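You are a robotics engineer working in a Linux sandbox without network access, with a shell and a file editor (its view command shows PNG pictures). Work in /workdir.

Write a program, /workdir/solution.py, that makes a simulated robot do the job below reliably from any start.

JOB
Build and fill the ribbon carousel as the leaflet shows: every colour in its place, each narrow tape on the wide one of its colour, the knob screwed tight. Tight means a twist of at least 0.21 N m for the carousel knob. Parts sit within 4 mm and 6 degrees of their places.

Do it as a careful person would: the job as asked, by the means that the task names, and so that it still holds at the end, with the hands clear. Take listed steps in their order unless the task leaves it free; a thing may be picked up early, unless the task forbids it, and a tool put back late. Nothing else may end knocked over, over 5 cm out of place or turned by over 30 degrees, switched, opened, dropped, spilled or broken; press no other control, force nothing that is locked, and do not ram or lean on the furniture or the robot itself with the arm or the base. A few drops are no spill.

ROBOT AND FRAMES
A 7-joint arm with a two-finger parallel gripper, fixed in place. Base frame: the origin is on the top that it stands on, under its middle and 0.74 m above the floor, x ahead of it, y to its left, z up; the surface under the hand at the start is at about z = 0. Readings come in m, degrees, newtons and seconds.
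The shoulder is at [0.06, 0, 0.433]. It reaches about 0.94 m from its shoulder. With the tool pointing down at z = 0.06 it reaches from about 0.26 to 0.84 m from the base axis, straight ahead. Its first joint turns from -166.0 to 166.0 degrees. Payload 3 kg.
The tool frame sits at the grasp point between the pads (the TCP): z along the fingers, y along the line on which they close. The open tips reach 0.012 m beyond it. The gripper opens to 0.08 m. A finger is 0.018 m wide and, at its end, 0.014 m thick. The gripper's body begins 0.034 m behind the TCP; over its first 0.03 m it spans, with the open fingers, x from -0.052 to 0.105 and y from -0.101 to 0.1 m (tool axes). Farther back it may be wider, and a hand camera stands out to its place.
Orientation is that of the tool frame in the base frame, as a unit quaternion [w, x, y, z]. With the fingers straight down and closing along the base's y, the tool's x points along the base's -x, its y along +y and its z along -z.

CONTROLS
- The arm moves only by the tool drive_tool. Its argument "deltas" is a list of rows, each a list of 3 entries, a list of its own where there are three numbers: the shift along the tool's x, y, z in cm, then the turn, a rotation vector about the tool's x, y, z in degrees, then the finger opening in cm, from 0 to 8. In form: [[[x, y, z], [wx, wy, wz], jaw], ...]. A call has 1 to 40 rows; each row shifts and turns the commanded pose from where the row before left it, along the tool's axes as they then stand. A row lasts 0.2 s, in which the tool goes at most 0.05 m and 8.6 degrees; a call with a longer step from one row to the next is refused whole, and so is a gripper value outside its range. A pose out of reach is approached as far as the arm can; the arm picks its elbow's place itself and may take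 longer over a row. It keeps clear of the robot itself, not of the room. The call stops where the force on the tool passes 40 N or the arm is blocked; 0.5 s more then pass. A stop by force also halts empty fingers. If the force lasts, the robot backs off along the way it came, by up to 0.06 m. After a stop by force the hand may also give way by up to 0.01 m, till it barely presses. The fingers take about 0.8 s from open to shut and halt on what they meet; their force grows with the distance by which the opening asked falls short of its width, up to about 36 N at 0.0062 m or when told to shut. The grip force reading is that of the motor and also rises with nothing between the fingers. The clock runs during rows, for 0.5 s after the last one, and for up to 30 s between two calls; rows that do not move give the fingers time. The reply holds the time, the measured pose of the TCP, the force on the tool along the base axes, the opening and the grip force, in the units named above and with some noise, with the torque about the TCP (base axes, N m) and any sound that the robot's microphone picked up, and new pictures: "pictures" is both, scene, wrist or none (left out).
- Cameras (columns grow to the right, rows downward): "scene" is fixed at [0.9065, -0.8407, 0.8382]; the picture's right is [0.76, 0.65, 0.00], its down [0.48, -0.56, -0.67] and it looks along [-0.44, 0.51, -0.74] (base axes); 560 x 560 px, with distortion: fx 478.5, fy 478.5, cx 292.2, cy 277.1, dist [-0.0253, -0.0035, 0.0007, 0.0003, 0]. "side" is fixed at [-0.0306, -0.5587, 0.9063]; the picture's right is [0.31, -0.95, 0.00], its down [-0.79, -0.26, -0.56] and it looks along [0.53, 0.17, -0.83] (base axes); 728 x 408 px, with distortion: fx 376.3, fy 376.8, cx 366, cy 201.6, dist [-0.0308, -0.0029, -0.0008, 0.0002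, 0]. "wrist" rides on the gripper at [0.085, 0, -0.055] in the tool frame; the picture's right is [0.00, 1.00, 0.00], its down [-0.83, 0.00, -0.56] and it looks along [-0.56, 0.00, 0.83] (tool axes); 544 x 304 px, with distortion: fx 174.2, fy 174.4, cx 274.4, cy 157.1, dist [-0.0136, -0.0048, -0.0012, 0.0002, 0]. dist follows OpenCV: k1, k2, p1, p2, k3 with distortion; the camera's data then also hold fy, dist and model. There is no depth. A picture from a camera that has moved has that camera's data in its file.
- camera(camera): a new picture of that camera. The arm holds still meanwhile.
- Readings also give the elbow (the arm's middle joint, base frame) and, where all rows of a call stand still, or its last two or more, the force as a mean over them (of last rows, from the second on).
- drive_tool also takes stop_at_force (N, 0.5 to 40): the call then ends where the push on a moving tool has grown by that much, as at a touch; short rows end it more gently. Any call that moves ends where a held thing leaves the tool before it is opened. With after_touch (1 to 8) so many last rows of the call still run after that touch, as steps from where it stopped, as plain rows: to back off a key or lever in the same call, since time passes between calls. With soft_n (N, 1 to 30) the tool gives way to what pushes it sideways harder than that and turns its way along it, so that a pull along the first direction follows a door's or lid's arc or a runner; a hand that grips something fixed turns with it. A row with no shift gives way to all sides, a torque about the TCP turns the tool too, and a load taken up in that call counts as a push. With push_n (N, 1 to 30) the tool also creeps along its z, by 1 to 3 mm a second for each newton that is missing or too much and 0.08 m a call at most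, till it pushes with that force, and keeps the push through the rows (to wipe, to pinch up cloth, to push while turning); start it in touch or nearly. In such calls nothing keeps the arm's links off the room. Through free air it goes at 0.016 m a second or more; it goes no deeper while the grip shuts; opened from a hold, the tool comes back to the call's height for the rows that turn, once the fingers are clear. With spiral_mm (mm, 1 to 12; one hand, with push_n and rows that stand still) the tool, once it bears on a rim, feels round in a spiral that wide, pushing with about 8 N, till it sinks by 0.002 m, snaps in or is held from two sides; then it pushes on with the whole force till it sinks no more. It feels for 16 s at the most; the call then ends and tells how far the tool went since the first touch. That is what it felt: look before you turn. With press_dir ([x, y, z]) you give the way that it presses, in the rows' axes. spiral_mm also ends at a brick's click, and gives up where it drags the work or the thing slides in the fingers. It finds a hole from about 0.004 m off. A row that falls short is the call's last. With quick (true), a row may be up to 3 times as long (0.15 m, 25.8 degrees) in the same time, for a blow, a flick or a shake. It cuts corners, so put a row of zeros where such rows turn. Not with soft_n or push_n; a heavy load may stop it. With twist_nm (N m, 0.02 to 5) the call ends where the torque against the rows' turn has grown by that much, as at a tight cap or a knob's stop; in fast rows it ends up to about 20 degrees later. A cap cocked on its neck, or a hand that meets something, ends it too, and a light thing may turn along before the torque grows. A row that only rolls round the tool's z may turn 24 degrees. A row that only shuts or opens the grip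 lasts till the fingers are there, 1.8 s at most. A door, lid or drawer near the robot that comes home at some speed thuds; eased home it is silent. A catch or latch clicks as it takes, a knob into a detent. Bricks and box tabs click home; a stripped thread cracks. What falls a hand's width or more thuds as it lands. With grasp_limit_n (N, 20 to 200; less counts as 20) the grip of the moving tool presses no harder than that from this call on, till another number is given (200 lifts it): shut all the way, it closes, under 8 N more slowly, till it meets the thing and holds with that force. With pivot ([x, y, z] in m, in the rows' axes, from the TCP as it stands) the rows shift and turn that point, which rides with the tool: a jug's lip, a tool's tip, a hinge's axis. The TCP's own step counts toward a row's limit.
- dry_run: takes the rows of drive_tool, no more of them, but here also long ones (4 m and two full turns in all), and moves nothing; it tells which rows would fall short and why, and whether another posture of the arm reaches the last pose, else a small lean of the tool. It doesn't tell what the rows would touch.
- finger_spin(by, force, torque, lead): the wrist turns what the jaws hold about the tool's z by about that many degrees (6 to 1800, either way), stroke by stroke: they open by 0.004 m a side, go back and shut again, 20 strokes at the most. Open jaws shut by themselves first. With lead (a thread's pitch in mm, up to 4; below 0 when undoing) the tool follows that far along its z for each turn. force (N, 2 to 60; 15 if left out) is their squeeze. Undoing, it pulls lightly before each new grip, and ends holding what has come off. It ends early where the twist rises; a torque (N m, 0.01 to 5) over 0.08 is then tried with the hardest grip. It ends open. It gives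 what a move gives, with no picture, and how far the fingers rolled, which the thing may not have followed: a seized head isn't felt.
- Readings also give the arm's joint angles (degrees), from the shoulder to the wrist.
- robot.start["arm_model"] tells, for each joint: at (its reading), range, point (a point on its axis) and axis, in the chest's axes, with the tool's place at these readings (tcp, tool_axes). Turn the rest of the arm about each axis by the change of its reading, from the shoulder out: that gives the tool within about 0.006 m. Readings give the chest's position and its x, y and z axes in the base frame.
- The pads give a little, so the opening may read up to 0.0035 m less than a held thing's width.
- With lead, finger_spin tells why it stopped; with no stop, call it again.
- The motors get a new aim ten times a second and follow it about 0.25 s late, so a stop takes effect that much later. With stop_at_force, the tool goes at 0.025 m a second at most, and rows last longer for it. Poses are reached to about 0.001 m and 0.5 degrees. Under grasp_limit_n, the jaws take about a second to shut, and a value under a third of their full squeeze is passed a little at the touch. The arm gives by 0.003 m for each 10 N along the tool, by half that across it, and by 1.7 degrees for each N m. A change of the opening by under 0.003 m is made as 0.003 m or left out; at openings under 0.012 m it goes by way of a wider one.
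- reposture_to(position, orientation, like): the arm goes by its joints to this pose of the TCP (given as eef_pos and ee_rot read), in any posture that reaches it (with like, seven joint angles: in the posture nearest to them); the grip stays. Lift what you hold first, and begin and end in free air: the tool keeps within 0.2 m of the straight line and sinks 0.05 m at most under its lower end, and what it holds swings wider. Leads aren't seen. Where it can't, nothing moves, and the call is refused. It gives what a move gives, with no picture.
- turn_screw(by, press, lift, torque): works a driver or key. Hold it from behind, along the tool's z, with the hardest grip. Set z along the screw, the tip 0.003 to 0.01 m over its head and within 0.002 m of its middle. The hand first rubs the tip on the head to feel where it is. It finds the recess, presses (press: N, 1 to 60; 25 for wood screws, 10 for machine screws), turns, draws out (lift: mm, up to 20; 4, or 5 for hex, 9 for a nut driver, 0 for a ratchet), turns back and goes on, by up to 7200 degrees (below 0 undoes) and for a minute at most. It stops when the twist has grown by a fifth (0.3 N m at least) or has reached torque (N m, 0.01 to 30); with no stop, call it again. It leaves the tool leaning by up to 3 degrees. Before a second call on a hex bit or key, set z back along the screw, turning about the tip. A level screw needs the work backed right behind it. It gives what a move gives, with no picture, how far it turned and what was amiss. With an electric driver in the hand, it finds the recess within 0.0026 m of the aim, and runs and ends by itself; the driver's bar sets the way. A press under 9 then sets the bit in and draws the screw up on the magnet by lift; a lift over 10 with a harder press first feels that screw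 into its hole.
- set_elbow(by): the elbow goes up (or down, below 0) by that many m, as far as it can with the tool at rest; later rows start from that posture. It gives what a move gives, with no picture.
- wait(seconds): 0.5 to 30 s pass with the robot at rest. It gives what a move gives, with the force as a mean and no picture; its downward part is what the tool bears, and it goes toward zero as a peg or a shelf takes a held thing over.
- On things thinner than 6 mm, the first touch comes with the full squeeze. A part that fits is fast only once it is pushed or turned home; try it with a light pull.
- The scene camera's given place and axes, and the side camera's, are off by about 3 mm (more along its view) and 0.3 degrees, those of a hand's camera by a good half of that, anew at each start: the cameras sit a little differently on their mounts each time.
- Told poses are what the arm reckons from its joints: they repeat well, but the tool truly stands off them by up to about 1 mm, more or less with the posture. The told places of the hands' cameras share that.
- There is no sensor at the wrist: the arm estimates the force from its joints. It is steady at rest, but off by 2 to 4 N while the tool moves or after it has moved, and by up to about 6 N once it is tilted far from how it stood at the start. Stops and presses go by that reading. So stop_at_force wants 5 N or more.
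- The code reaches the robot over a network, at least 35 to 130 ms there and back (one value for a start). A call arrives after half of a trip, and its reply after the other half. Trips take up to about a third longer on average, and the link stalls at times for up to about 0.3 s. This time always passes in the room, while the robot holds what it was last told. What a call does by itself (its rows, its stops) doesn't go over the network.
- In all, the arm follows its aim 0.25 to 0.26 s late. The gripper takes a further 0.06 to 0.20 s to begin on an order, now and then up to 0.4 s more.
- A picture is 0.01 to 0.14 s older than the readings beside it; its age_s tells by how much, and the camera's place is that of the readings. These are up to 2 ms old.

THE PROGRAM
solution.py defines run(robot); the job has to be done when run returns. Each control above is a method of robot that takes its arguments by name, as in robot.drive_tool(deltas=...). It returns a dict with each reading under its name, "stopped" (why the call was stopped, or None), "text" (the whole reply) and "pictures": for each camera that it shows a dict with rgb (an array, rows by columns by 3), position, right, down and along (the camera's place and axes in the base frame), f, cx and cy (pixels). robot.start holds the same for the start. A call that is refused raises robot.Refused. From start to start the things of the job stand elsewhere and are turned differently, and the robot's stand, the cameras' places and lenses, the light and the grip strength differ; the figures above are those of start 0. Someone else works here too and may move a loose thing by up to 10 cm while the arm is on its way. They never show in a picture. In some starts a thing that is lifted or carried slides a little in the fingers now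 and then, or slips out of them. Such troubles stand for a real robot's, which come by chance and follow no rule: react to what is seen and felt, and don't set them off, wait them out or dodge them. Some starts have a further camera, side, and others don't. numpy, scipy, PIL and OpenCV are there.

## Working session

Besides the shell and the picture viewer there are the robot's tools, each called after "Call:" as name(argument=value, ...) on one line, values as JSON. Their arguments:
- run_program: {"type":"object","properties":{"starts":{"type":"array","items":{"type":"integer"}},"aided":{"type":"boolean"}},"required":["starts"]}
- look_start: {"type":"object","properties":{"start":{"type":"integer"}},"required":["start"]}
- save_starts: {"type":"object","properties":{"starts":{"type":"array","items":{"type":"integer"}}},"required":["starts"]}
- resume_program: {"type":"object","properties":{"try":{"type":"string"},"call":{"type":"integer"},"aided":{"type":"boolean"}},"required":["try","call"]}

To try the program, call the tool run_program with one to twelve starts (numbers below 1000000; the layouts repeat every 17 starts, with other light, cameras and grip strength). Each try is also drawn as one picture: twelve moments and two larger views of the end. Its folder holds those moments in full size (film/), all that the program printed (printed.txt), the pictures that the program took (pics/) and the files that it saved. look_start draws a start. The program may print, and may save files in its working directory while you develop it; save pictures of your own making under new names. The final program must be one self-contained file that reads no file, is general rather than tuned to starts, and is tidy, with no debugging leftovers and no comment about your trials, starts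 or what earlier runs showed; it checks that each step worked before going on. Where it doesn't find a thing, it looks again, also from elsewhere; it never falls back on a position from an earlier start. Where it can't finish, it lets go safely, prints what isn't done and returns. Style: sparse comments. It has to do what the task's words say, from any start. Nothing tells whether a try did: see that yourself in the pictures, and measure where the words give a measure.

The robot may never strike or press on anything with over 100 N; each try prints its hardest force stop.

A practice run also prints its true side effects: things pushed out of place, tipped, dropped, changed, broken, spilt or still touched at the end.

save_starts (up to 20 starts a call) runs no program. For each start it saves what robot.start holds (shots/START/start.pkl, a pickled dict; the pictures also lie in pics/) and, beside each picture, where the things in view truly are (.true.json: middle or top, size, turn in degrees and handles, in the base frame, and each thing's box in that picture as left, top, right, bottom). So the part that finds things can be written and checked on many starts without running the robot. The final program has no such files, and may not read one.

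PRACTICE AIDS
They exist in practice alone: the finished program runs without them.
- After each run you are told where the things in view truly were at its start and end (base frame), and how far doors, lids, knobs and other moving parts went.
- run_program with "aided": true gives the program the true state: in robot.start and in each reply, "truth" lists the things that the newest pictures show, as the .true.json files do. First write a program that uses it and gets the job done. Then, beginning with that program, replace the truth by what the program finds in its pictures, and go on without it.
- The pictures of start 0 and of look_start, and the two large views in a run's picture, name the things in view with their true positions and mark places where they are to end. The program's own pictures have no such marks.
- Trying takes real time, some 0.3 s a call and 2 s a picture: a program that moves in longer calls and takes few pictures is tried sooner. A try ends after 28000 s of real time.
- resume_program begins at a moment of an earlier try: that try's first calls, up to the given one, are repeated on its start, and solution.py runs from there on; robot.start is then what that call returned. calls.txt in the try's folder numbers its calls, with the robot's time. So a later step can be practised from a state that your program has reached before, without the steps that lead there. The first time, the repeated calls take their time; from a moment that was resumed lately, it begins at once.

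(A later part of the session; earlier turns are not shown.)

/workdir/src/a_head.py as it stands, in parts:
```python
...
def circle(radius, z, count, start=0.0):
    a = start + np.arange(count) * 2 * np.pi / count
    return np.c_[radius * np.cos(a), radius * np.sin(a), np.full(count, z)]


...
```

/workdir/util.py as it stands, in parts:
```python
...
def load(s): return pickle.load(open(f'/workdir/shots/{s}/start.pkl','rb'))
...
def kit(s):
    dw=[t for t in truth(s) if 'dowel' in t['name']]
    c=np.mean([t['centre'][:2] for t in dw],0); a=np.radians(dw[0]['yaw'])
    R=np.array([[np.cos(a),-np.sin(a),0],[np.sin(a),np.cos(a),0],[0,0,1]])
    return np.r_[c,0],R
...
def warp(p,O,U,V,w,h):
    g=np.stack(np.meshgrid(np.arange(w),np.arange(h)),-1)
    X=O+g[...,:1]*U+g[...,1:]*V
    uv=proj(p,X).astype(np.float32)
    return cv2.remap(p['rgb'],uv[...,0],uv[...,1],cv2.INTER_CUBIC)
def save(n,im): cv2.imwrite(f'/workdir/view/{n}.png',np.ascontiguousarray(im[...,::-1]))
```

```bash
cd /workdir && cat src/c_world.py && cat t2.py && cat util.py vis.py kin.py dev.py
```

```text
# ---------------------------------------------------------------- the kit

class Part:
    """A loose part: `seat` is its foot in the carousel base's axes (mm), `grip` the height it is taken at,
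    `entry` how far over its seat it first meets its pin or hole."""

    def __init__(self, name, shape, paint, seat, grip, entry, width=None):
        self.name, self.shape, self.paint = name, shape, paint
        self.seat, self.grip, self.entry = np.array(seat) * MM, grip * MM, entry * MM
        self.width = width * MM if width else 2 * shape.radius
        self.pose, self.mounted = None, False

    @property
    def reversible(self):
        return self.shape in (SPOOL, WIDE, NARROW, SLEEVE)


def leaflet_parts():
    """The leaflet's steps in order. Seen from its reader, x runs to the right and y away."""
    spools = dict(zip(("red", "purple", "orange", "teal"), HOLES))
    tapes = dict(zip(("pink", "blue", "yellow", "green"), PEGS))
    return ([Part(f"dowel {i + 1}", DOWEL, "wood", (*at, 6), 50, 15) for i, at in enumerate(HOLES)]
            + [Part(f"{c} spool", SPOOL, c, (*spools[c], 21), 17, 43) for c in ("teal", "orange", "purple", "red")]
            + [Part("deck", DECK, "wood", (0, 0, 53), 38, 82, width=22)]
            + [Part(f"{name} {c} tape", shape, c, (*tapes[c], z), grip, 104 - z)
               for name, shape, z, grip in (("wide", WIDE, 58.5, 20), ("narrow", NARROW, 83.5, 14.5))
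               for c in ("green", "yellow", "blue", "pink")]
            + [Part("sleeve", SLEEVE, "white", (0, 0, 88), 28, 47),
               Part("knob", KNOB, "brown", (0, 0, 122), 26, 13)])


def joined(pieces, like):
    """One shape from (shape, offset) pairs."""
    bodies = []
    for shape, offset in pieces:
        for body in map(copy.copy, shape.bodies):
            if isinstance(body, Lathe):
                body.at, body.z = body.at + (*offset[:2], 0), body.z + offset[2]
                body.marks = [mark + (0, 0, 0, offset[2]) for mark in body.marks]
            bodies.append(body)
    return Shape(bodies, like.radius / MM, like.height / MM)


FULL_RACK = joined([(RACK, (0, 0, 0))] + [(DOWEL, np.array([x, y, 0]) * MM) for x, y in RACK_HOLES], RACK)
LEAFLET = Shape([Block((-210, -297, -6), (210, 0, 0))], 370, 0)
LEAFLET_INK = [(x, y) for x in (-150, -50, 50, 150) for y in (-78, -168)] + [(-100, -245), (100, -250)]
STAND = Shape([Block((-130, -150, 0), (150, 150, 100))], 210, 100)


def upright(shape, place, floor, heading=0.0):
    return shape.resting(place, turn(Z * heading), floor)


def peaks(image, count, spacing):
    top = (image >= cv2.dilate(image, np.ones((spacing, spacing), np.uint8))) & (image > 0.02)
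    rows, columns = np.nonzero(top)
    best = np.argsort(-image[rows, columns])[:count]
    return list(zip(rows[best], columns[best]))


class Bench:
    """What is believed to stand where."""

    def __init__(self):
        self.parts = leaflet_parts()
        self.base = self.mat = self.rack = self.leaflet = None

    def find_base(self, view):
        """Finds the white disc together with the mat around it."""
        disc = Shape([Lathe([(92.5, 9), (92.5, 21)], soft=(0,))], 92.5, 21)
        tiles = [upright(disc, place, MAT_TOP) for place in lattice(span(0.9, 0.08), span(0.9, 0.08))
                 if 0.2 < np.linalg.norm(place) < 0.9]
        found = []
        for _, pose in scan(disc, None, tiles, [view], 0.042, 0.003)[:4]:
            pose = fit(disc, pose, [view], UPRIGHT)
            mats = [Pose(pose.p, turn(Z * heading)) for heading in range(0, 360, 2)]
            score, mat = scan(MAT, None, mats, [view], 0.03, 0.005)[0]
            mat = fit(MAT, mat, [view], UPRIGHT, reaches=(5, 3, 2, 2))
            found.append((min(rate(disc, None, pose, [view]) or 0, 2 * score), pose, mat))
        score, pose, mat = max(found, key=lambda item: item[0], default=(0, None, None))
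        if score > 0.3:
            self.mat = Pose((*mat.p[:2], MAT_TOP), turn(Z * bearing(mat.R[:, 0])))
            self.base = Pose((*pose.p[:2], MAT_TOP), self.mat.R)
        return score > 0.3

    def find_leaflet(self, views):
        """Finds the leaflet by its pictures; it leans back behind the mat."""
        lean = turn(X * 63)
        ink = np.c_[np.array(LEAFLET_INK) * MM, np.zeros(len(LEAFLET_INK))]
        blots = (ink[:, None] + circle(0.012, 0, 6)).reshape(-1, 3)
        paper = (ink[:, None] + X * np.array([[-0.043], [0.043]])).reshape(-1, 3)
        shifts = lattice(span(0.2, 0.005), 0.17 + span(0.06, 0.004), [-MAT_TOP]) @ self.mat.R.T + self.mat.p
        best = (0.0, None)
        for view in views:
            light = np.log(cv2.GaussianBlur(view.rgb.min(2), (0, 0), 1.5) + 10)
            dark = np.minimum(cv2.morphologyEx(light, cv2.MORPH_BLACKHAT, np.ones((41, 41), np.uint8)), 0.6)
            for heading in range(-15, 16, 2):
                R = self.mat.R @ turn(Z * heading) @ lean
                tops = shifts + R @ Y * 0.297
                on, off = (view.read(dark, view.project(tops[:, None] + points @ R.T)).mean(1)
                           for points in (blots, paper))
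                if (on - off).max() > best[0]:
                    best = ((on - off).max(), Pose(tops[(on - off).argmax()], R))
        self.leaflet = best[1]
        return best[0]

    def white_balance(self, views):
        spots = self.base(np.vstack([circle(r, 0.021, 16, 0.2) for r in (0.045, 0.08)]))
        colours = np.vstack([view.read(view.rgb, view.project(spots)[None])[0] for view in views])
        colours = colours[(colours.max(1) < 252) & (colours.mean(1) > 60)]
        if len(colours) < 6:
            return np.ones(3)
        return np.median(colours.mean(1, keepdims=True) / colours * (1.01, 1.0, 0.98), axis=0)

    def overhang(self, place):
        """How far a place lies outside the mat (below 0 inside), and the way out."""
        mat = MAT.bodies[0]
        local = self.mat.local([place[0], place[1], 0])[:2]
        out = np.r_[mat.low[:2] - local, local - mat.high[:2]]
        return out.max(), self.mat.R @ [-X, -Y, X, Y][out.argmax()]

    def floor(self, place):
        return MAT_TOP if self.overhang(place)[0] < 0 else 0.0

    def stances(self, shape, place, lying=False):
        """The ways in which a shape can rest about a place."""
        beyond, out = self.overhang(place)
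        floors = [z for z, fits in ((MAT_TOP, beyond < 0.012), (0.0, beyond > -0.008)) if fits]
        if np.linalg.norm(place[:2] - self.base.p[:2]) < BASE.radius + 0.01:
            floors = [self.base.p[2] + z for z in (0.021, 0.0585)]
        if lying:
            sides = [turn(Z * heading) @ turn(Y * (104 if shape is KNOB else 90))
                     for heading in range(0, 360 if shape in (KNOB, DOWEL) else 180, 15)]
            return [shape.resting(place, R, z) for z in floors for R in sides]
        headings = {DECK: range(0, 90, 8), FULL_RACK: range(0, 180, 4)}.get(shape, [0])
        poses = [upright(shape, place, z, heading) for z in floors for heading in headings]
        if 0.02 < shape.radius < 0.03 and -0.012 < beyond < shape.radius + 0.005:
            poses.append(shape.resting(place, turn(np.cross(Z, out) * 18), 0.0))
        return poses

    def spots(self, shape, paint, view, count, near=None):
        """Places on the table where a view shows a blob of the paint, about the shape's size."""
        step = 0.004
        xs, ys = span(0.5, step), np.arange(-0.3, 0.24, step)
        grid = self.mat(lattice(xs, ys, [0.7 * min(shape.height, 0.026)])).reshape(len(xs), len(ys), 3)
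        tint = view.read(view.paint(paint), view.project(grid))
        size = min(max(shape.radius, 0.008), 0.05) / step
        blobs = cv2.GaussianBlur(tint, (0, 0), 0.6 * size) - 0.8 * cv2.GaussianBlur(tint, (0, 0), 2 * size)
        if near is not None:
            blobs[np.linalg.norm(grid[..., :2] - near[0][:2], axis=-1) > near[1]] = 0
        return [grid[i] for i in peaks(blobs, count, 2 * int(size) + 3)]

    def sightings(self, shape, paint, views, count=5, near=None, lying=False, places=()):
        """Fitted poses for a shape with their scores, the best first."""
        found = []
        others = self.things(fixed=True) if shape is not FULL_RACK else []
        for view in views:
            for place in [*places, *self.spots(shape, paint, view, count, near)]:
                half = 0.04 if shape.radius > 0.05 else 0.014
                stances = self.stances(shape, place, lying)
                for _, pose in scan(shape, paint, stances, [view], half, 0.002, others)[:2]:
                    level = pose.axis[2] > 0.999
                    pose = fit(shape, pose, [view], UPRIGHT if level else TILTED, others, reaches=(2, 1.5))
                    found.append((rate(shape, paint, pose, [view], others) or 0.0, pose))
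        return sorted(found, key=lambda item: -item[0])

    def take_stock(self, views):
        """Shares out the things seen among the parts that lie loose."""
        racks = self.sightings(FULL_RACK, "wood", views, 4) if self.rack is None else []
        if racks and racks[0][0] > FAINT:
            self.rack = racks[0][1]
            for part, at in zip(self.parts, RACK_HOLES):
                part.pose = Pose(self.rack(np.array([*at, 0]) * MM), self.rack.R)
        parts = [part for part in self.parts if not part.mounted and part.shape is not DOWEL]
        places, table = [], {}
        for i, part in enumerate(parts):
            count = 12 if part.shape in (SLEEVE, KNOB) else 4
            for score, pose in self.sightings(part.shape, part.paint, views, count):
                middle = pose(part.shape.middle)[:2]
                j = next((j for j, place in enumerate(places) if np.linalg.norm(place - middle) < 0.025), len(places))
                if j == len(places):
                    places.append(middle)
                table.setdefault((i, j), (score, pose))
        scores = np.zeros((len(parts), len(places)))
        for key, (score, _) in table.items():
            scores[key] = score
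        for i, j in zip(*linear_sum_assignment(-scores)):
            parts[i].score = scores[i, j]
            if scores[i, j] > FAINT:
                parts[i].pose = table[i, j][1]

    def seat(self, part):
        return Pose(self.base(part.seat), self.base.R)

    def carousel(self):
        return joined([(BASE, (0, 0, 0))] + [(part.shape, part.seat) for part in self.parts if part.mounted], BASE)

    def things(self, without=None, fixed=False):
        """The carousel, the rack and, unless only the fixed are asked for, the loose parts, as (shape, pose)."""
        things = [(self.carousel(), self.base)] + ([(RACK, self.rack)] if self.rack else [])
        loose = [part for part in self.parts if part.pose and not part.mounted and part is not without]
        return things + ([] if fixed else [(part.shape, part.pose) for part in loose])

from vis import *
import sys,time
from multiprocessing import Pool
def one(s):
    t=time.time();d=util.load(s);v=View(d['pictures']['scene']);b=Bench();ok=b.find_base(v)
    if not ok: return f'{s} NO BASE',None
    c,R=util.kit(s);g=b.white_balance([v]);v.correct(Pose(),g);t1=time.time()-t
    ls=b.find_leaflet([v]);b.take_stock([v]);T=util.truth(s)
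    foot=b.mat.local(b.leaflet([0,-.297,0]))
    o=f"{s} base{((b.base.p-c)@R*1000)[:2].round()} mat{b.base.local(b.mat.p)[:2].round(3)} {bearing(R.T@b.mat.R[:,0]):.1f} rack{((b.rack.p-c)*1000)[:2].round() if b.rack else None} leaf {ls:.2f} {foot[:2].round(3)} {bearing(b.mat.R.T@b.leaflet.R[:,0]):.0f} t{t1:.0f}/{time.time()-t:.0f} |"
    key={SPOOL:'ribbon',WIDE:'wide',NARROW:'narrow',DECK:'carousel'}
    mn=1
    for p in b.parts[4:]:
        if p.shape in key and p.name!='narrow green tape':
            e=min(np.linalg.norm(p.pose(p.shape.middle)[:2]-t['centre'][:2]) for t in T if t['name'].startswith(key[p.shape])) if p.pose else 9
            if e>.015: o+=f' BAD {p.name} {p.score:.2f} {e:.3f};'
            mn=min(mn,p.score)
        elif p.shape not in key: o+=f' {p.name} {p.score:.2f}'
    ims=[tile(v,p.shape,p.pose,size=110,label=f'{s} {p.score:.2f}',zoom=1) if p.pose else np.zeros((110,110,3),np.uint8) for p in b.parts[-2:]]
    return o+f' min {mn:.2f}',ims
if __name__=='__main__':
    cv2.setNumThreads(1);ims=[]
    for o,i in Pool(2).imap(one,eval(sys.argv[1])): print(o);ims+=i or []
    sheet(ims,12)
import json,glob,pickle,numpy as np,cv2
def load(s): return pickle.load(open(f'/workdir/shots/{s}/start.pkl','rb'))
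def truth(s):
    seen={}
    for f in glob.glob(f'/workdir/shots/{s}/pics/*.true.json'):
        for t in json.load(open(f))['things']:
            seen[(t['name'],tuple(t['centre']))]=t
    return list(seen.values())
def kit(s):
    dw=[t for t in truth(s) if 'dowel' in t['name']]
    c=np.mean([t['centre'][:2] for t in dw],0); a=np.radians(dw[0]['yaw'])
    R=np.array([[np.cos(a),-np.sin(a),0],[np.sin(a),np.cos(a),0],[0,0,1]])
    return np.r_[c,0],R
def axes(p):
    R=np.array([p['right'],p['down'],p['along']],float); u,_,v=np.linalg.svd(R); return u@v
def proj(p,X):
    c=(np.asarray(X,float)-p['position'])@axes(p).T
    x,y=c[...,0]/c[...,2],c[...,1]/c[...,2]; k1,k2,p1,p2,k3=p['dist']; r=x*x+y*y; g=1+k1*r+k2*r*r
    return np.stack([p['f']*(x*g+2*p1*x*y+p2*(r+2*x*x))+p['cx'],p['fy']*(y*g+p1*(r+2*y*y)+2*p2*x*y)+p['cy']],-1)
def ray(p,uv):
    K=np.array([[p['f'],0,p['cx']],[0,p['fy'],p['cy']],[0,0,1]])
    n=cv2.undistortPoints(np.array(uv,float).reshape(-1,1,2),K,np.array(p['dist'],float)).reshape(-1,2)
    d=np.c_[n,np.ones(len(n))]@axes(p); return d/np.linalg.norm(d,axis=1)[:,None]
def tri(obs):
    A=np.zeros((3,3));b=np.zeros(3)
    for p,uv in obs:
        d=ray(p,uv)[0];M=np.eye(3)-np.outer(d,d);A+=M;b+=M@p['position']
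    return np.linalg.solve(A,b)
def onz(p,uv,z):
    d=ray(p,uv);return p['position']+d*((z-p['position'][2])/d[:,2])[:,None]
def warp(p,O,U,V,w,h):
    g=np.stack(np.meshgrid(np.arange(w),np.arange(h)),-1)
    X=O+g[...,:1]*U+g[...,1:]*V
    uv=proj(p,X).astype(np.float32)
    return cv2.remap(p['rgb'],uv[...,0],uv[...,1],cv2.INTER_CUBIC)
def save(n,im): cv2.imwrite(f'/workdir/view/{n}.png',np.ascontiguousarray(im[...,::-1]))
from core import *
import pickle, util
def L(n,run): return pickle.load(open(f'/workdir/runs/{run}/shot_{n}.pkl','rb'))
def V(n,run,op=.08):
    p=L(n,run); return View(p,Hand(Pose(p['tcp'],p['R']),op))
def tile(v,shape,pose,others=(),size=320,label='',gain=1.0,zoom=.65):
    _,uv,_=v.outline(shape,pose,others)
    c=v.project(pose(shape.middle));h=max(shape.size/v.pixel_size(pose(shape.middle))*2*zoom,10);k=size/2/h
    im=cv2.warpAffine(np.uint8(np.clip(v.rgb*gain,0,255)),np.array([[k,0,size/2-k*c[0]],[0,k,size/2-k*c[1]]]),(size,size),flags=cv2.INTER_CUBIC)
    for u in (uv-c)*k+size/2: cv2.circle(im,(int(round(u[0])),int(round(u[1]))),1,(0,255,0),-1)
    cv2.putText(im,label,(2,12),0,.42,(255,255,0),1)
    return im
def sheet(ims,w=5,name='b'):
    ims=list(ims)+[ims[0]*0]*(-len(ims)%w);util.save(name,np.vstack([np.hstack(ims[i:i+w]) for i in range(0,len(ims),w)]))
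from util import *
from scipy.spatial.transform import Rotation as Rot
from scipy.optimize import least_squares
m=load(0)['arm_model'];C=np.array([0,0,.433])
P=np.array(m['point'])+C;A=np.array(m['axis']);A/=np.linalg.norm(A,axis=1)[:,None];rg=np.array(m['range'])
def fk(q):
    R=np.eye(3);t=np.zeros(3);pts=[]
    for i in range(7):
        pts.append(R@P[i]+t)
        r=Rot.from_rotvec(A[i]*np.radians(q[i]-m['at'][i])).as_matrix()
        t=t+R@(P[i]-r@P[i]);R=R@r
    return R@(m['tcp']+C)+t,R@np.array(m['tool_axes']).T,np.array(pts)
def ik(p,R,q0):
    def f(q):
        a,b,_=fk(q);return np.r_[(a-p)*1000,Rot.from_matrix(b@R.T).as_rotvec(degrees=True)*5,q[2]*1e-3]
    r=least_squares(f,q0,bounds=(rg[:,0],rg[:,1]));return r.x,np.linalg.norm(r.fun[:6])
if __name__=='__main__':
    for r,z in [(.844,.022),(.838,.028),(.836,.015),(.82,.02),(.80,.02),(.78,.02),(.76,.02),(.838,.12),(.156,.02),(.156,.12),(.2,.02),(.2,.15),(.225,.04)]:
        s=''
        for t in ([0,10,20,25,30,35,40,45] if r>.5 else [0,-5,-10,-15,-20]):
            R=Rot.from_euler('y',-t,degrees=True).as_matrix()@np.diag([-1.,1,-1])
            q,e=ik(np.array([.06+r,0,z]),R,np.array([0,50,0,70,0,50,0.]) if r>.5 else np.array([0,10,0,160,0,10,0.]))
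            s+=f' | t{t} e{e:.0f} q4={q[3]:.0f} q6={q[5]:.0f}'
        print(r,z,s)
    p=load(15)['pictures']['scene'];print(onz(p,[(217,362),(398,272)],.027),kit(15),[(t['name'][:6],t['centre']) for t in truth(15)])
import numpy as np, pickle, math
from scipy.spatial.transform import Rotation as Rot
DOWN=np.diag([-1.,1,-1])
def rz(a): return Rot.from_euler('z',a,degrees=True).as_matrix()
def down(yaw): return rz(yaw)@DOWN
def quatR(q): return Rot.from_quat([q[1],q[2],q[3],q[0]]).as_matrix()
KNOWN=('time','eef_pos','ee_rot','force','ft_torque','opening','finger_force','joint angles','elbow','chest','joints allow')
def extra(o): return [l for l in o['text'].split('\n') if not l.startswith(KNOWN)]
def quat(R): return [float(v) for v in np.roll(Rot.from_matrix(R).as_quat(),1)]
class Arm:
    def __init__(s,robot):
        s.r=robot; s.take(robot.start); s.jaw=s.last['opening']*100; s.n=0; s.cp=s.p.copy(); s.cR=s.R.copy()
    def take(s,o):
        s.last=o; s.p=np.array(o['eef_pos']); s.R=quatR(o['ee_rot']); return o
    def rows(s,p,R,jaw,step=.045,p0=None,R0=None):
        p0=s.cp; R0=s.cR
        w=Rot.from_matrix(R0.T@R).as_rotvec(degrees=True)
        n=max(1,math.ceil(max(np.linalg.norm(p-p0)/step,np.linalg.norm(w)/8.4)))
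        out=[];Rc=R0
        for i in range(n):
            out.append([list(Rc.T@(p-p0)/n*100),list(w/n),jaw]); Rc=Rc@Rot.from_rotvec(w/n,degrees=True).as_matrix()
        return out
    def move(s,p,R=None,jaw=None,step=.045,**k):
        p=np.array(p,float); R=s.cR if R is None else R
        if jaw is not None: s.jaw=jaw*100
        rows=s.rows(p,R,s.jaw,step)
        for i in range(0,len(rows),40):
            o=s.take(s.r.drive_tool(deltas=rows[i:i+40],**k))
            if o['stopped']: break
        s.cp,s.cR=(s.p.copy(),s.R.copy()) if o['stopped'] or 'out of reach' in o['text'] else (p,R)
        print('move',np.round(p,4),'err',np.round((s.p-p)*1000,1),np.round(Rot.from_matrix(s.R@R.T).as_rotvec(degrees=True),2),'F',o['force'],'q',np.round(o['joint angles']).astype(int),[l[:60] for l in extra(o)])
        return o
    def grip(s,jaw,**k):
        s.jaw=jaw*100
        o=s.take(s.r.drive_tool(deltas=[[[0,0,0],[0,0,0],s.jaw]],**k)); print('grip',o['opening'],o['finger_force'],o['force'],o['eef_pos'],o['stopped']); return o
    def shot(s,name,cam='wrist'):
        o=s.r.camera(camera=cam); p=dict(o['pictures'][cam]); p['tcp']=s.p.copy(); p['R']=s.R.copy(); p['truth']=o.get('truth')
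        pickle.dump(p,open(f'shot_{name}.pkl','wb')); return p

    def repo(s,p,R,like):
        try: o=s.take(s.r.reposture_to(position=[float(v) for v in p],orientation=quat(R),like=[float(v) for v in like]))
        except s.r.Refused as e: print('refused',e); return
        s.cp,s.cR=np.array(p,float),R
        print('repo',np.round(p,3),np.round((s.p-p)*1000,1),np.round(like).astype(int),'->',np.round(o['joint angles']).astype(int),o['time'],extra(o))
```

View /workdir/start0/pics/000_scene.png

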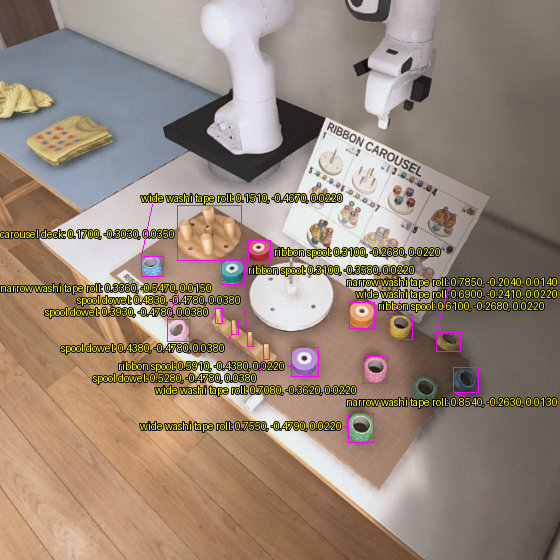

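```bash
cd /workdir && cat solution.py && ls runs/* | head -120 && cat runs/007_start15/printed.txt | tail -40 | cut -c1-260
```

```text
import sys; sys.path.insert(0,'/workdir')
from dev import *
import core as c
def run(robot):
    a=Arm(robot); B=np.array([.5187,.1327,0]); U=lambda z:np.array([0,0,z])
    def view(n): return c.View(a.shot(n),c.Hand(c.Pose(a.p,a.R),a.last['opening']))
    def pick(p,z,yaw,jaw,name=None):
        p=np.r_[p[:2],0]; a.move(p+U(.21),down(yaw),jaw); a.move(p+U(z)); a.grip(0)
        if name: a.move(p+U(z+.06)); v=view(name)
        else: v=None
        a.move(p+U(.21)); return v
    def put(p,z,yaw,jaw,name,drop=.035):
        a.move(p+U(.21),down(yaw)); a.move(p+U(z+drop)); 
        if name: a.shot(name+'_over')
        a.move(p+U(z-.003),stop_at_force=8); print('   seat error',round((a.p[2]-z)*1000,1))
        a.grip(jaw); a.move(p+U(z+.05))
        if name: o=a.shot(name+'_after')
        a.move(p+U(.21))
    hole=lambda k,r=.062,o=0: B+rz(45+90*k+o)@[r,0,0]
    a.move([.5,.1,.27],down(0))
    for d,k,y in zip([(.5803,-.0245),(.612,.0073),(.6438,.039),(.6757,.0708)],(1,2,3,0),(-45,45,135,200)):
        pick(d,.059,45,.03); put(hole(k),.065,y,.03,f'dowel{k}')
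    pick((.5915,.2865),.028,45,.07,'spool_held'); put(hole(1),.049,-45,.062,'spool',.04)
    D=np.array([.2998,-.0583,0]); peg=D+[.054,0,0]
    v=pick(peg,.055,180,.045,'deck_held')
    tool=v.hand.pose; nominal=c.Pose(D+U(.009+.06),rz(45))
    f=c.fit(c.DECK,nominal,[v],c.Slack((4,4,3),(5,5,4)),reaches=(6,4,3,2,1.5,1.5))
    print('deck in hand',(f.p-nominal.p)*1000,c.rotvec(f.R@nominal.R.T),c.rate(c.DECK,None,f,[v]))
    rel=tool.inverse()@f; goal=c.Pose(B+U(.062),rz(45-90))@rel.inverse()
    a.move(np.r_[goal.p[:2],.21],goal.R); a.move(goal.p+U(.088),goal.R); v=view('deck_over')
    f=c.fit(c.DECK,v.hand.pose@rel,[v],c.Slack((4,4,3),(5,5,4)),reaches=(4,3,2,1.5,1.5)); print('deck over',(f.p-B)*1000,c.rotvec(f.R))
    a.move(goal.p-U(.003),stop_at_force=8); print('   seat error',round((a.p[2]-goal.p[2])*1000,1)); a.shot('deck_down')
    a.grip(.045); a.move(a.p+U(.06)); print([t for t in a.shot('deck_after')['truth'] if 'deck' in t['name']]); a.move(np.r_[a.p[:2],.21])
    pick((.4843,-.1757),.028,0,.062,'wide_held'); put(hole(2,.054,45),.087,90,.054,'wide',.052)
    pick((.4233,.0015),.023,0,.062,'narrow_held'); put(hole(2,.054,45),.107,90,.054,'narrow',.03)
    pick((.7919,.1314),.036,45,.04,'sleeve_held'); put(B,.124,45,.032,'sleeve',.055)
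    K=np.array([.485,-.085,0])
    for i in range(3):
        a.move(K+U(.21) if i==0 else K+U(.09),down(-45),.05); a.move(K+U(.09)); v=view(f'knob{i}')
        s,f=c.scan(c.KNOB,'brown',[c.KNOB.resting(K+[x,y,0],np.eye(3),.009) for x in (-.03,0,.03) for y in (-.03,0,.03)],[v],.016,.002)[0]
        f=c.fit(c.KNOB,f,[v],c.UPRIGHT); K=np.r_[f.p[:2],0]; print('knob',s,f.p)
    a.move(K+U(.035)); a.grip(0); a.move(K+U(.1)); a.shot('knob_held'); a.move(K+U(.21))
    a.move(B+U(.21),down(45)); a.move(B+U(.177)); a.shot('knob_over')
    a.move(B+U(.155),stop_at_force=6); a.shot('knob_on')
    for i in range(3):
        o=a.take(robot.finger_spin(by=720,force=15,torque=.25,lead=1.25)); print(o['eef_pos'],o['time'],o['ft_torque'],o['opening'],o['stopped'],extra(o)); a.shot(f'spin{i}')
        if o['stopped']: break
runs/002_start1:
pics

runs/003_start0:
calls.txt
film
film.png
pics
printed.txt
shot_base-90.pkl
shot_base0.pkl
shot_base90.pkl
shot_deck.pkl
shot_high0.pkl
shot_high90.pkl
shot_knob.pkl
shot_leaf.pkl
shot_leaf0.pkl
shot_leaf1.pkl
shot_leaf2.pkl
shot_leaf3.pkl
shot_leaf4.pkl
shot_leaf5.pkl
shot_sleeve.pkl
shot_tapes.pkl
solution.py

runs/004_start15:
calls.txt
film
film.png
pics
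printed.txt
shot_base-15.pkl
shot_base-75.pkl
shot_base105.pkl
shot_base165.pkl
shot_base45.pkl
shot_basel-75.pkl
shot_basel135.pkl
shot_basel45.pkl
shot_deck_-90_85.pkl
shot_deck_0_85.pkl
shot_deck_45_85.pkl
shot_dowel_-45_90.pkl
shot_dowel_135_90.pkl
shot_dowel_45_90.pkl
shot_knob_-100_45.pkl
shot_knob_-100_90.pkl
shot_knob_-45_45.pkl
shot_knob_-45_90.pkl
shot_knob_10_45.pkl
shot_knob_10_90.pkl
shot_narrow_-45_55.pkl
shot_narrow_10_55.pkl
shot_sleeve_-45_45.pkl
shot_sleeve_-45_90.pkl
shot_sleeve_135_45.pkl
shot_sleeve_135_90.pkl
shot_sleeve_45_45.pkl
shot_sleeve_45_90.pkl
shot_spool_-45_55.pkl
shot_spool_45_55.pkl
shot_wide_-45_55.pkl
shot_wide_45_55.pkl
solution.py

runs/005_start15:
calls.txt
film
film.png
pics
printed.txt
shot_dowel_-45_90.pkl
shot_dowel_135_90.pkl
shot_dowel_45_90.pkl
shot_sleeve_-45_45.pkl
shot_sleeve_-45_90.pkl
shot_sleeve_135_45.pkl
shot_sleeve_135_90.pkl
shot_sleeve_45_45.pkl
shot_sleeve_45_90.pkl
solution.py

runs/006_start15:
calls.txt
film
film.png
pics
printed.txt
shot_after.pkl
shot_hand0.pkl
shot_hand1.pkl
shot_hand2.pkl
shot_held.pkl
shot_held_s.pkl
shot_in1.pkl
shot_in2.pkl
shot_over.pkl
shot_pre.pkl
solution.py

runs/007_start15:
calls.txt
film
film.png
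pics
printed.txt
shot_deck_after.pkl
shot_deck_down.pkl
shot_deck_held.pkl
shot_deck_over.pkl
shot_dowel0_after.pkl
shot_dowel0_over.pkl
shot_dowel1_after.pkl
shot_dowel1_over.pkl
shot_dowel2_after.pkl
shot_dowel2_over.pkl
shot_dowel3_after.pkl
shot_dowel3_over.pkl
move [0.4233 0.0015 0.083 ] err [  55.2 -114.9   99.1] [-0.04 -0.46  0.8 ] F [-1.1, 1.0, 0.5] q [-105  -79   98  143   92   76  119] ['out of reach, approached as far as the arm can: row 1 (row 1', 'stops so far: 1, the hardest at 40 N']
move [0.4233 0.0015 0.21  ] err [ 45.7 -96.5 -22.7] [ 0.75 -0.52  1.27] F [0.4, 0.0, -0.6] q [-104  -64  100  146   86   64  119] ['out of reach, approached as far as the arm can: row 1 (row 1', 'stops so far: 1, the hardest at 40 N']
move [0.5187 0.0787 0.21  ] err [ -49.6 -173.7  -22.7] [-0.44 -3.11 84.13] F [0.4, 0.1, -0.5] q [-104  -64  100  146   86   64  119] ['out of reach, approached as far as the arm can: row 1 (row 1', 'stops so far: 1, the hardest at 40 N']
move [0.5187 0.0787 0.137 ] err [ -48.4 -170.4   49.4] [-0.01 -0.    0.46] F [1.5, 2.1, 1.0] q [-102  -74   98  146   90   72  119] ['out of reach, approached as far as the arm can: row 1 (row 1', 'stops so far: 1, the hardest at 40 N']
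move [0.5187 0.0787 0.104 ] err [ -46.9 -163.8   78.2] [-0.03 -0.47  0.57] F [-0.6, 0.9, 0.6] q [-101  -71  100  146   90   69  119] ['out of reach, approached as far as the arm can: row 1 (row 1', 'stops so far: 1, the hardest at 40 N']
   seat error 75.2
grip 0.0543 0.0 [-0.7, 1.0, 0.5] [0.4718, -0.0852, 0.1822] None
move [0.5187 0.0787 0.157 ] err [ -46.8 -162.8   25.2] [ 0.    0.   -0.11] F [-1.1, 1.0, 0.5] q [-101  -71  100  146   90   69  119] ['out of reach, approached as far as the arm can: row 1 (row 1', 'stops so far: 1, the hardest at 40 N']
move [0.5187 0.0787 0.21  ] err [ -46.9 -161.9  -27.7] [0. 0. 0.] F [-1.0, 0.2, 1.1] q [-101  -71  100  146   90   69  119] ['out of reach, approached as far as the arm can: row 1 (row 1', 'stops so far: 1, the hardest at 40 N']
move [0.7919 0.1314 0.21  ] err [-320.1 -214.6  -27.9] [ -2.19  -3.7  130.14] F [-0.8, 0.2, 1.2] q [-101  -70  100  146   90   69  119] ['out of reach, approached as far as the arm can: row 1 (row 1', 'stops so far: 1, the hardest at 40 N']
move [0.7919 0.1314 0.036 ] err [-317.9 -213.7  144.6] [0.   0.11 0.  ] F [-0.5, 0.4, 1.2] q [-102  -69  100  146   90   68  119] ['out of reach, approached as far as the arm can: row 1 (row 1', 'stops so far: 1, the hardest at 40 N']
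grip 0.0 14.7 [-0.4, 0.4, 1.3] [0.474, -0.0823, 0.1806] None
move [0.7919 0.1314 0.096 ] err [-310.6 -209.5   81.7] [ 0.43 -0.6   0.34] F [0.5, 0.3, 0.9] q [-102  -69  101  144   90   68  119] ['out of reach, approached as far as the arm can: row 1 (row 1', 'stops so far: 1, the hardest at 40 N']
move [0.7919 0.1314 0.21  ] err [-300.1 -204.4  -30. ] [ 0.05 -0.83  1.24] F [-2.3, 0.7, 1.1] q [-100  -79   99  144   95   76  119] ['out of reach, approached as far as the arm can: row 1 (row 1', 'stops so far: 1, the hardest at 40 N']
move [0.5187 0.1327 0.21  ] err [ -26.7 -205.8  -29.7] [ -3.53  -5.06 131.69] F [-2.0, 1.7, 0.5] q [-102  -72  100  143   92   70  118] ['out of reach, approached as far as the arm can: row 1 (row 1', 'stops so far: 1, the hardest at 40 N']
move [0.5187 0.1327 0.179 ] err [ -26.6 -203.6    2.1] [0. 0. 0.] F [-1.2, 1.6, 1.5] q [-102  -67  101  143   90   66  119] ['out of reach, approached as far as the arm can: row 1 (row 1', 'stops so far: 1, the hardest at 40 N']
move [0.5187 0.1327 0.121 ] err [ -24.4 -194.8   57.3] [ 0.42 -0.48  0.58] F [0.1, 2.2, 0.5] q [-100  -74  100  144   94   72  119] ['out of reach, approached as far as the arm can: row 1 (row 1', 'stops so far: 1, the hardest at 40 N']
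   seat error 54.3
grip 0.032 0.0 [0.6, 1.9, 0.3] [0.4943, -0.0621, 0.1783] None
move [0.5187 0.1327 0.174 ] err [ -22.4 -190.7    4.9] [-0.02 -0.01  0.46] F [-0.1, 1.2, -0.1] q [-102  -63  103  143   89   62  119] ['out of reach, approached as far as the arm can: row 1 (row 1', 'stops so far: 1, the hardest at 40 N']
move [0.5187 0.1327 0.21  ] err [ -22.1 -181.9  -28.9] [ 0.43 -0.6   0.46] F [-1.5, 1.3, 0.5] q [-101  -60  103  144   88   59  119] ['out of reach, approached as far as the arm can: row 1 (row 1', 'stops so far: 1, the hardest at 40 N']
move [ 0.485 -0.085  0.21 ] err [-0.1 -0.3  0. ] [-0.04 -0.11  0.33] F [0.5, 1.9, 0.6] q [-104  -53  100  144   72   55  -14] ['stops so far: 1, the hardest at 40 N']
move [ 0.485 -0.085  0.09 ] err [-0.3 -0.7 -0.5] [-0.15 -0.06  0.23] F [-1.3, 3.1, 0.5] q [-118  -60  121  137   90   48  -22] ['stops so far: 1, the hardest at 40 N']
knob 0.5896869513298455 [ 0.45981789 -0.08812979  0.00884854]
move [ 0.4598 -0.0881  0.09  ] err [0.2 0.4 0. ] [-0.09 -0.21  0.23] F [0.0, 3.6, 0.7] q [-117  -59  121  141   92   47  -25] ['stops so far: 1, the hardest at 40 N']
move [ 0.4598 -0.0881  0.09  ] err [0.2 0.  0. ] [-0.04 -0.11  0.23] F [-0.1, 3.2, 0.6] q [-117  -59  121  141   92   47  -25] ['mean force: [-0.2, 3.25, 0.62]', 'stops so far: 1, the hardest at 40 N']
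knob 0.5579726490885892 [ 0.45926433 -0.08811589  0.0087699 ]
move [ 0.4593 -0.0881  0.09  ] err [ 0.  -0.4 -0.2] [-0.04 -0.11  0.23] F [-0.1, 2.9, 0.7] q [-117  -59  121  141   92   47  -25] ['stops so far: 1, the hardest at 40 N']
move [ 0.4593 -0.0881  0.09  ] err [ 0.  -0.5 -0.2] [-0.04 -0.11  0.23] F [-0.2, 2.9, 0.7] q [-117  -59  121  141   92   47  -25] ['mean force: [-0.2, 2.86, 0.72]', 'stops so far: 1, the hardest at 40 N']
knob 0.5635837251385685 [ 0.45939952 -0.08791207  0.00883523]
move [ 0.4594 -0.0879  0.035 ] err [-0.5 -0.5 -0.6] [-0.04 -0.11  0.23] F [0.2, 2.4, 0.8] q [-122  -66  129  136  100   46  -28] ['stops so far: 1, the hardest at 40 N']
grip 0.0308 20.3 [-0.4, 2.8, 0.8] [0.4594, -0.0888, 0.0342] None
move [ 0.4594 -0.0879  0.1   ] err [-0.1 -0.7 -0.6] [-0.04 -0.11  0.23] F [0.1, 2.2, 0.2] q [-116  -58  119  142   90   48  -24] ['stops so far: 1, the hardest at 40 N']
move [ 0.4594 -0.0879  0.21  ] err [-0.4  0.  -0.3] [-0.04 -0.11  0.23] F [0.3, 1.2, 1.1] q [-101  -50   98  148   72   53  -16] ['stops so far: 1, the hardest at 40 N']
move [0.5187 0.1327 0.21  ] err [-1.6  0.2 -0.9] [ 0.    0.   -0.23] F [0.5, 1.0, 0.4] q [-87 -42 108 137  62  47 -70] ['stops so far: 1, the hardest at 40 N']
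move [0.5187 0.1327 0.177 ] err [-1.1 -0.6 -0.8] [ 0.04 -0.11  0.28] F [1.0, 1.9, 0.7] q [-92 -45 114 136  66  44 -73] ['stops so far: 1, the hardest at 40 N']
move [0.5187 0.1327 0.155 ] err [-0.4  0.  10.9] [-0.06 -0.15  0.28] F [1.7, 1.4, 1.8] q [-94 -46 116 135  68  44 -74] ['stops so far: 1, the hardest at 40 N', 'stopped in row 1: the force on the tool changed by as much a']
[0.5183, 0.133, 0.1627] 201.8 [-0.14, -0.16, 0.02] 0.0476 None ['mean force: [-1.04, 1.81, -0.06]', 'stops so far: 1, the hardest at 40 N', 'fingers rolled: 720.0', 'strokes: 6']
[0.5181, 0.1327, 0.1596] 252.8 [-0.07, -0.16, 0.01] 0.0475 None ['mean force: [-0.44, 1.16, 0.7]', 'stops so far: 1, the hardest at 40 N', 'fingers rolled: 720.0', 'strokes: 6']
[0.518, 0.1327, 0.1571] 311.6 [-0.01, -0.22, 0.1] 0.0475 the twist at the wrist rose to the torque asked for ['mean force: [-0.7, 1.23, 1.07]', 'stops so far: 1, the hardest at 40 N', 'fingers rolled: 710.0', 'strokes: 7', 'stopped: the twist at the wrist rose
```

```bash
cd /workdir && python3 -c "
from util import *
d=load(0);print(d.keys());m=d['arm_model']
for k,v in m.items(): print(k,v)
print(d['text'][:1500])
for s in range(17):
    c,R=kit(s);d=load(s);B=c+R@[0,.157,0]
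    print(s,'yaw',round(np.degrees(np.arctan2(R[1,0],R[0,0]))),'base',B[:2].round(3),'r',round(np.hypot(B[0]-.06,B[1]),3),'az',round(np.degrees(np.arctan2(B[1],B[0]-.06))),'start',d['eef_pos'],np.round(d['joint angles']).astype(int),list(d['pictures']),d['pictures']['scene']['position'])
"; cat runs/007_start15/calls.txt | head -20; ls runs/007_start15/film
```

```text
dict_keys(['stopped', 'text', 'time', 'eef_pos', 'ee_rot', 'force', 'ft_torque', 'opening', 'finger_force', 'joint angles', 'elbow', 'chest position', 'chest axes', 'pictures', 'arm_model'])
at [-1.57, -13.57, -1.52, 147.44, -0.5, 46.14, -2.67]
range [[-164.0, 164.0], [-99.0, 99.0], [-164.0, 164.0], [6.0, 174.0], [-164.0, 164.0], [-33.0, 179.0], [-209.0, 119.0]]
point [[0.06, 0.0, 0.0], [0.06, 0.0, 0.0], [-0.0141, 0.002, 0.3072], [0.0659, -0.0024, 0.3266], [0.3995, -0.0188, 0.1199], [0.3995, -0.0188, 0.1199], [0.4874, -0.023, 0.0129]]
axis [[0.0, 0.0, 1.0], [0.0273, 0.9996, 0.0], [-0.2346, 0.0064, 0.9721], [0.0531, 0.9986, 0.0062], [0.7201, -0.034, -0.6931], [0.047, 0.9989, -0.0001], [-0.0002, -0.0001, -1.0]]
slides [False, False, False, False, False, False, False]
tcp [0.4874, -0.023, -0.0871]
tool_axes [[-1.0, 0.0005, 0.0002], [0.0005, 1.0, -0.0001], [-0.0002, -0.0001, -1.0]]
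time: 0.0
eef_pos: [0.4874, -0.0229, 0.3459]
ee_rot: [0.0, 0.0, 1.0, 0.0]
force: [0.0, 0.0, 0.0]
ft_torque: [0.0, 0.0, 0.0]
opening: 0.08
finger_force: 0.0
joint angles: [-1.6, -13.6, -1.5, 147.4, -0.5, 46.1, -2.7]
elbow: [0.066, -0.002, 0.76]
chest position: [0.0, -0.0001, 0.433]
chest axes: [[1.0, 0.0, 0.0], [0.0, 1.0, 0.0], [0.0, 0.0, 1.0]]
0 yaw 0 base [ 0.46  -0.321] r 0.513 az -39 start [0.4874, -0.0229, 0.3459] [ -2 -14  -2 147   0  46  -3] ['scene', 'wrist', 'side'] [ 0.9065 -0.8407  0.8382]
1 yaw 90 base [ 0.271 -0.39 ] r 0.444 az -62 start [0.0016, -0.4097, 0.361] [-98 -18   0 149   0  49 -98] ['scene', 'wrist', 'side'] [ 0.7186 -0.8973  0.8339]
2 yaw 45 base [0.552 0.169] r 0.52 az 19 start [0.3727, -0.227, 0.2984] [-34 -15  -2 157  -1  38 -35] ['scene', 'wrist', 'side'] [1.283  0.1879 0.8319]
3 yaw 45 base [0.481 0.098] r 0.433 az 13 start [0.4628, 0.1451, 0.2938] [ 17  -7   3 150   1  37  19] ['scene', 'wrist', 'side'] [ 1.3716 -0.0242  0.7061]
4 yaw 90 base [ 0.271 -0.39 ] r 0.444 az -62 start [0.2493, -0.4642, 0.2883] [-68   5   0 136   0  39 -68] ['scene', 'wrist', 'side'] [ 0.808  -0.9825  1.2008]
5 yaw 0 base [ 0.46  -0.321] r 0.512 az -39 start [0.306, -0.3218, 0.328] [-53 -16   0 152   0  43 -52] ['scene', 'wrist', 'side'] [-0.2401 -0.7675  0.6726]
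6 yaw 0 base [ 0.41  -0.321] r 0.475 az -43 start [0.4228, -0.2377, 0.3509] [ 15 -19 -48 146 -19  49 -20] ['scene', 'wrist', 'side'] [-0.1595 -0.8273  0.847 ]
7 yaw 45 base [0.481 0.098] r 0.433 az 13 start [0.4824, -0.0497, 0.2894] [ 15  -8 -23 151  -5  37  -3] ['scene', 'wrist', 'side'] [1.2085 0.2223 0.8386]
8 yaw 90 base [0.321 0.41 ] r 0.486 az 57 start [0.4848, 0.2794, 0.3092] [ 33   3   1 134   0  42  33] ['scene', 'wrist', 'side'] [0.8741 0.9218 0.8684]
9 yaw 45 base [0.481 0.098] r 0.433 az 13 start [0.4846, -0.0953, 0.3442] [  7 -13 -20 146  -6  46  -8] ['scene', 'wrist', 'side'] [1.1163 0.1957 0.9023]
10 yaw 90 base [ 0.271 -0.39 ] r 0.443 az -62 start [0.4668, -0.1072, 0.3139] [ 18 -13 -34 150 -11  41  -7] ['scene', 'wrist', 'side'] [ 0.5021 -0.9917  0.8566]
11 yaw 45 base [0.481 0.098] r 0.433 az 13 start [0.4415, 0.0729, 0.3422] [  9 -20   2 155   1  46  10] ['scene', 'wrist', 'side'] [1.2812 0.0093 0.7317]
12 yaw 90 base [0.321 0.36 ] r 0.444 az 54 start [0.4937, 0.2322, 0.2573] [ 28   7   1 139   0  34  28] ['scene', 'wrist', 'side'] [0.8058 0.9356 0.8439]
13 yaw 0 base [ 0.51  -0.271] r 0.525 az -31 start [0.3179, -0.3675, 0.3174] [-53  -7  -2 145   0  41 -55] ['scene', 'wrist', 'side'] [ 0.9987 -0.9194  1.2024]
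14 yaw 0 base [ 0.41  -0.321] r 0.475 az -43 start [0.4053, -0.2669, 0.3263] [-38 -10   0 147   0  43 -38] ['scene', 'wrist', 'side'] [ 1.0303 -0.7848  0.7946]
15 yaw 45 base [0.517 0.134] r 0.476 az 16 start [0.3612, 0.2668, 0.2683] [ 39  -8   2 155   0  32  41] ['scene', 'wrist', 'side'] [ 0.51   -0.9865  0.8394]
16 yaw 90 base [0.271 0.411] r 0.462 az 63 start [0.5179, 0.2127, 0.3505] [ 24  -1   1 133   0  48  25] ['scene', 'wrist', 'side'] [0.9246 0.9697 1.2168]
1 2.3 s drive_tool
2 4.1 s drive_tool
3 6.2 s drive_tool
4 7.3 s drive_tool
5 8.7 s drive_tool
6 11.6 s drive_tool
7 12.8 s drive_tool
8 12.8 s camera
9 14.6 s drive_tool
10 15.6 s drive_tool
11 16.3 s drive_tool
12 16.4 s camera
13 17.5 s drive_tool
14 20.4 s drive_tool
15 21.7 s drive_tool
16 22.9 s drive_tool
17 24.2 s drive_tool
18 25.7 s drive_tool
19 26.9 s drive_tool
20 26.9 s camera
00_0s.png
01_18s.png
02_29s.png
03_46s.png
04_58s.png
05_74s.png
06_89s.png
07_105s.png
08_117s.png
09_138s.png
10_202s.png
11_312s.png
```

```bash
cd /workdir && python3 -c "
from util import *
ims=[]
for s in range(17):
    d=load(s);p=d['pictures']['scene'];c,R=kit(s)
    O=c+R@[-.45,.42,0]+[0,0,.02]
    im=warp(p,O,R[:,0]*.00175,-R[:,1]*.00175,514,320)
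    im=np.ascontiguousarray(im)
    j=(np.array([.06,0,0])-O)@R; u=(int(j[0]/.00175),int(-j[1]/.00175))
    for r in (.2,.27,.76): cv2.circle(im,u,int(r/.00175),(255,0,0),1)
    cv2.putText(im,str(s),(5,20),0,.7,(255,255,0),2);ims.append(im)
ims.append(ims[0]*0)
save('a',np.vstack([np.hstack(ims[i:i+3]) for i in range(0,9,3)]))
save('b',np.vstack([np.hstack(ims[i:i+3]) for i in range(9,18,3)]))
"
```

```text
(no output)
```

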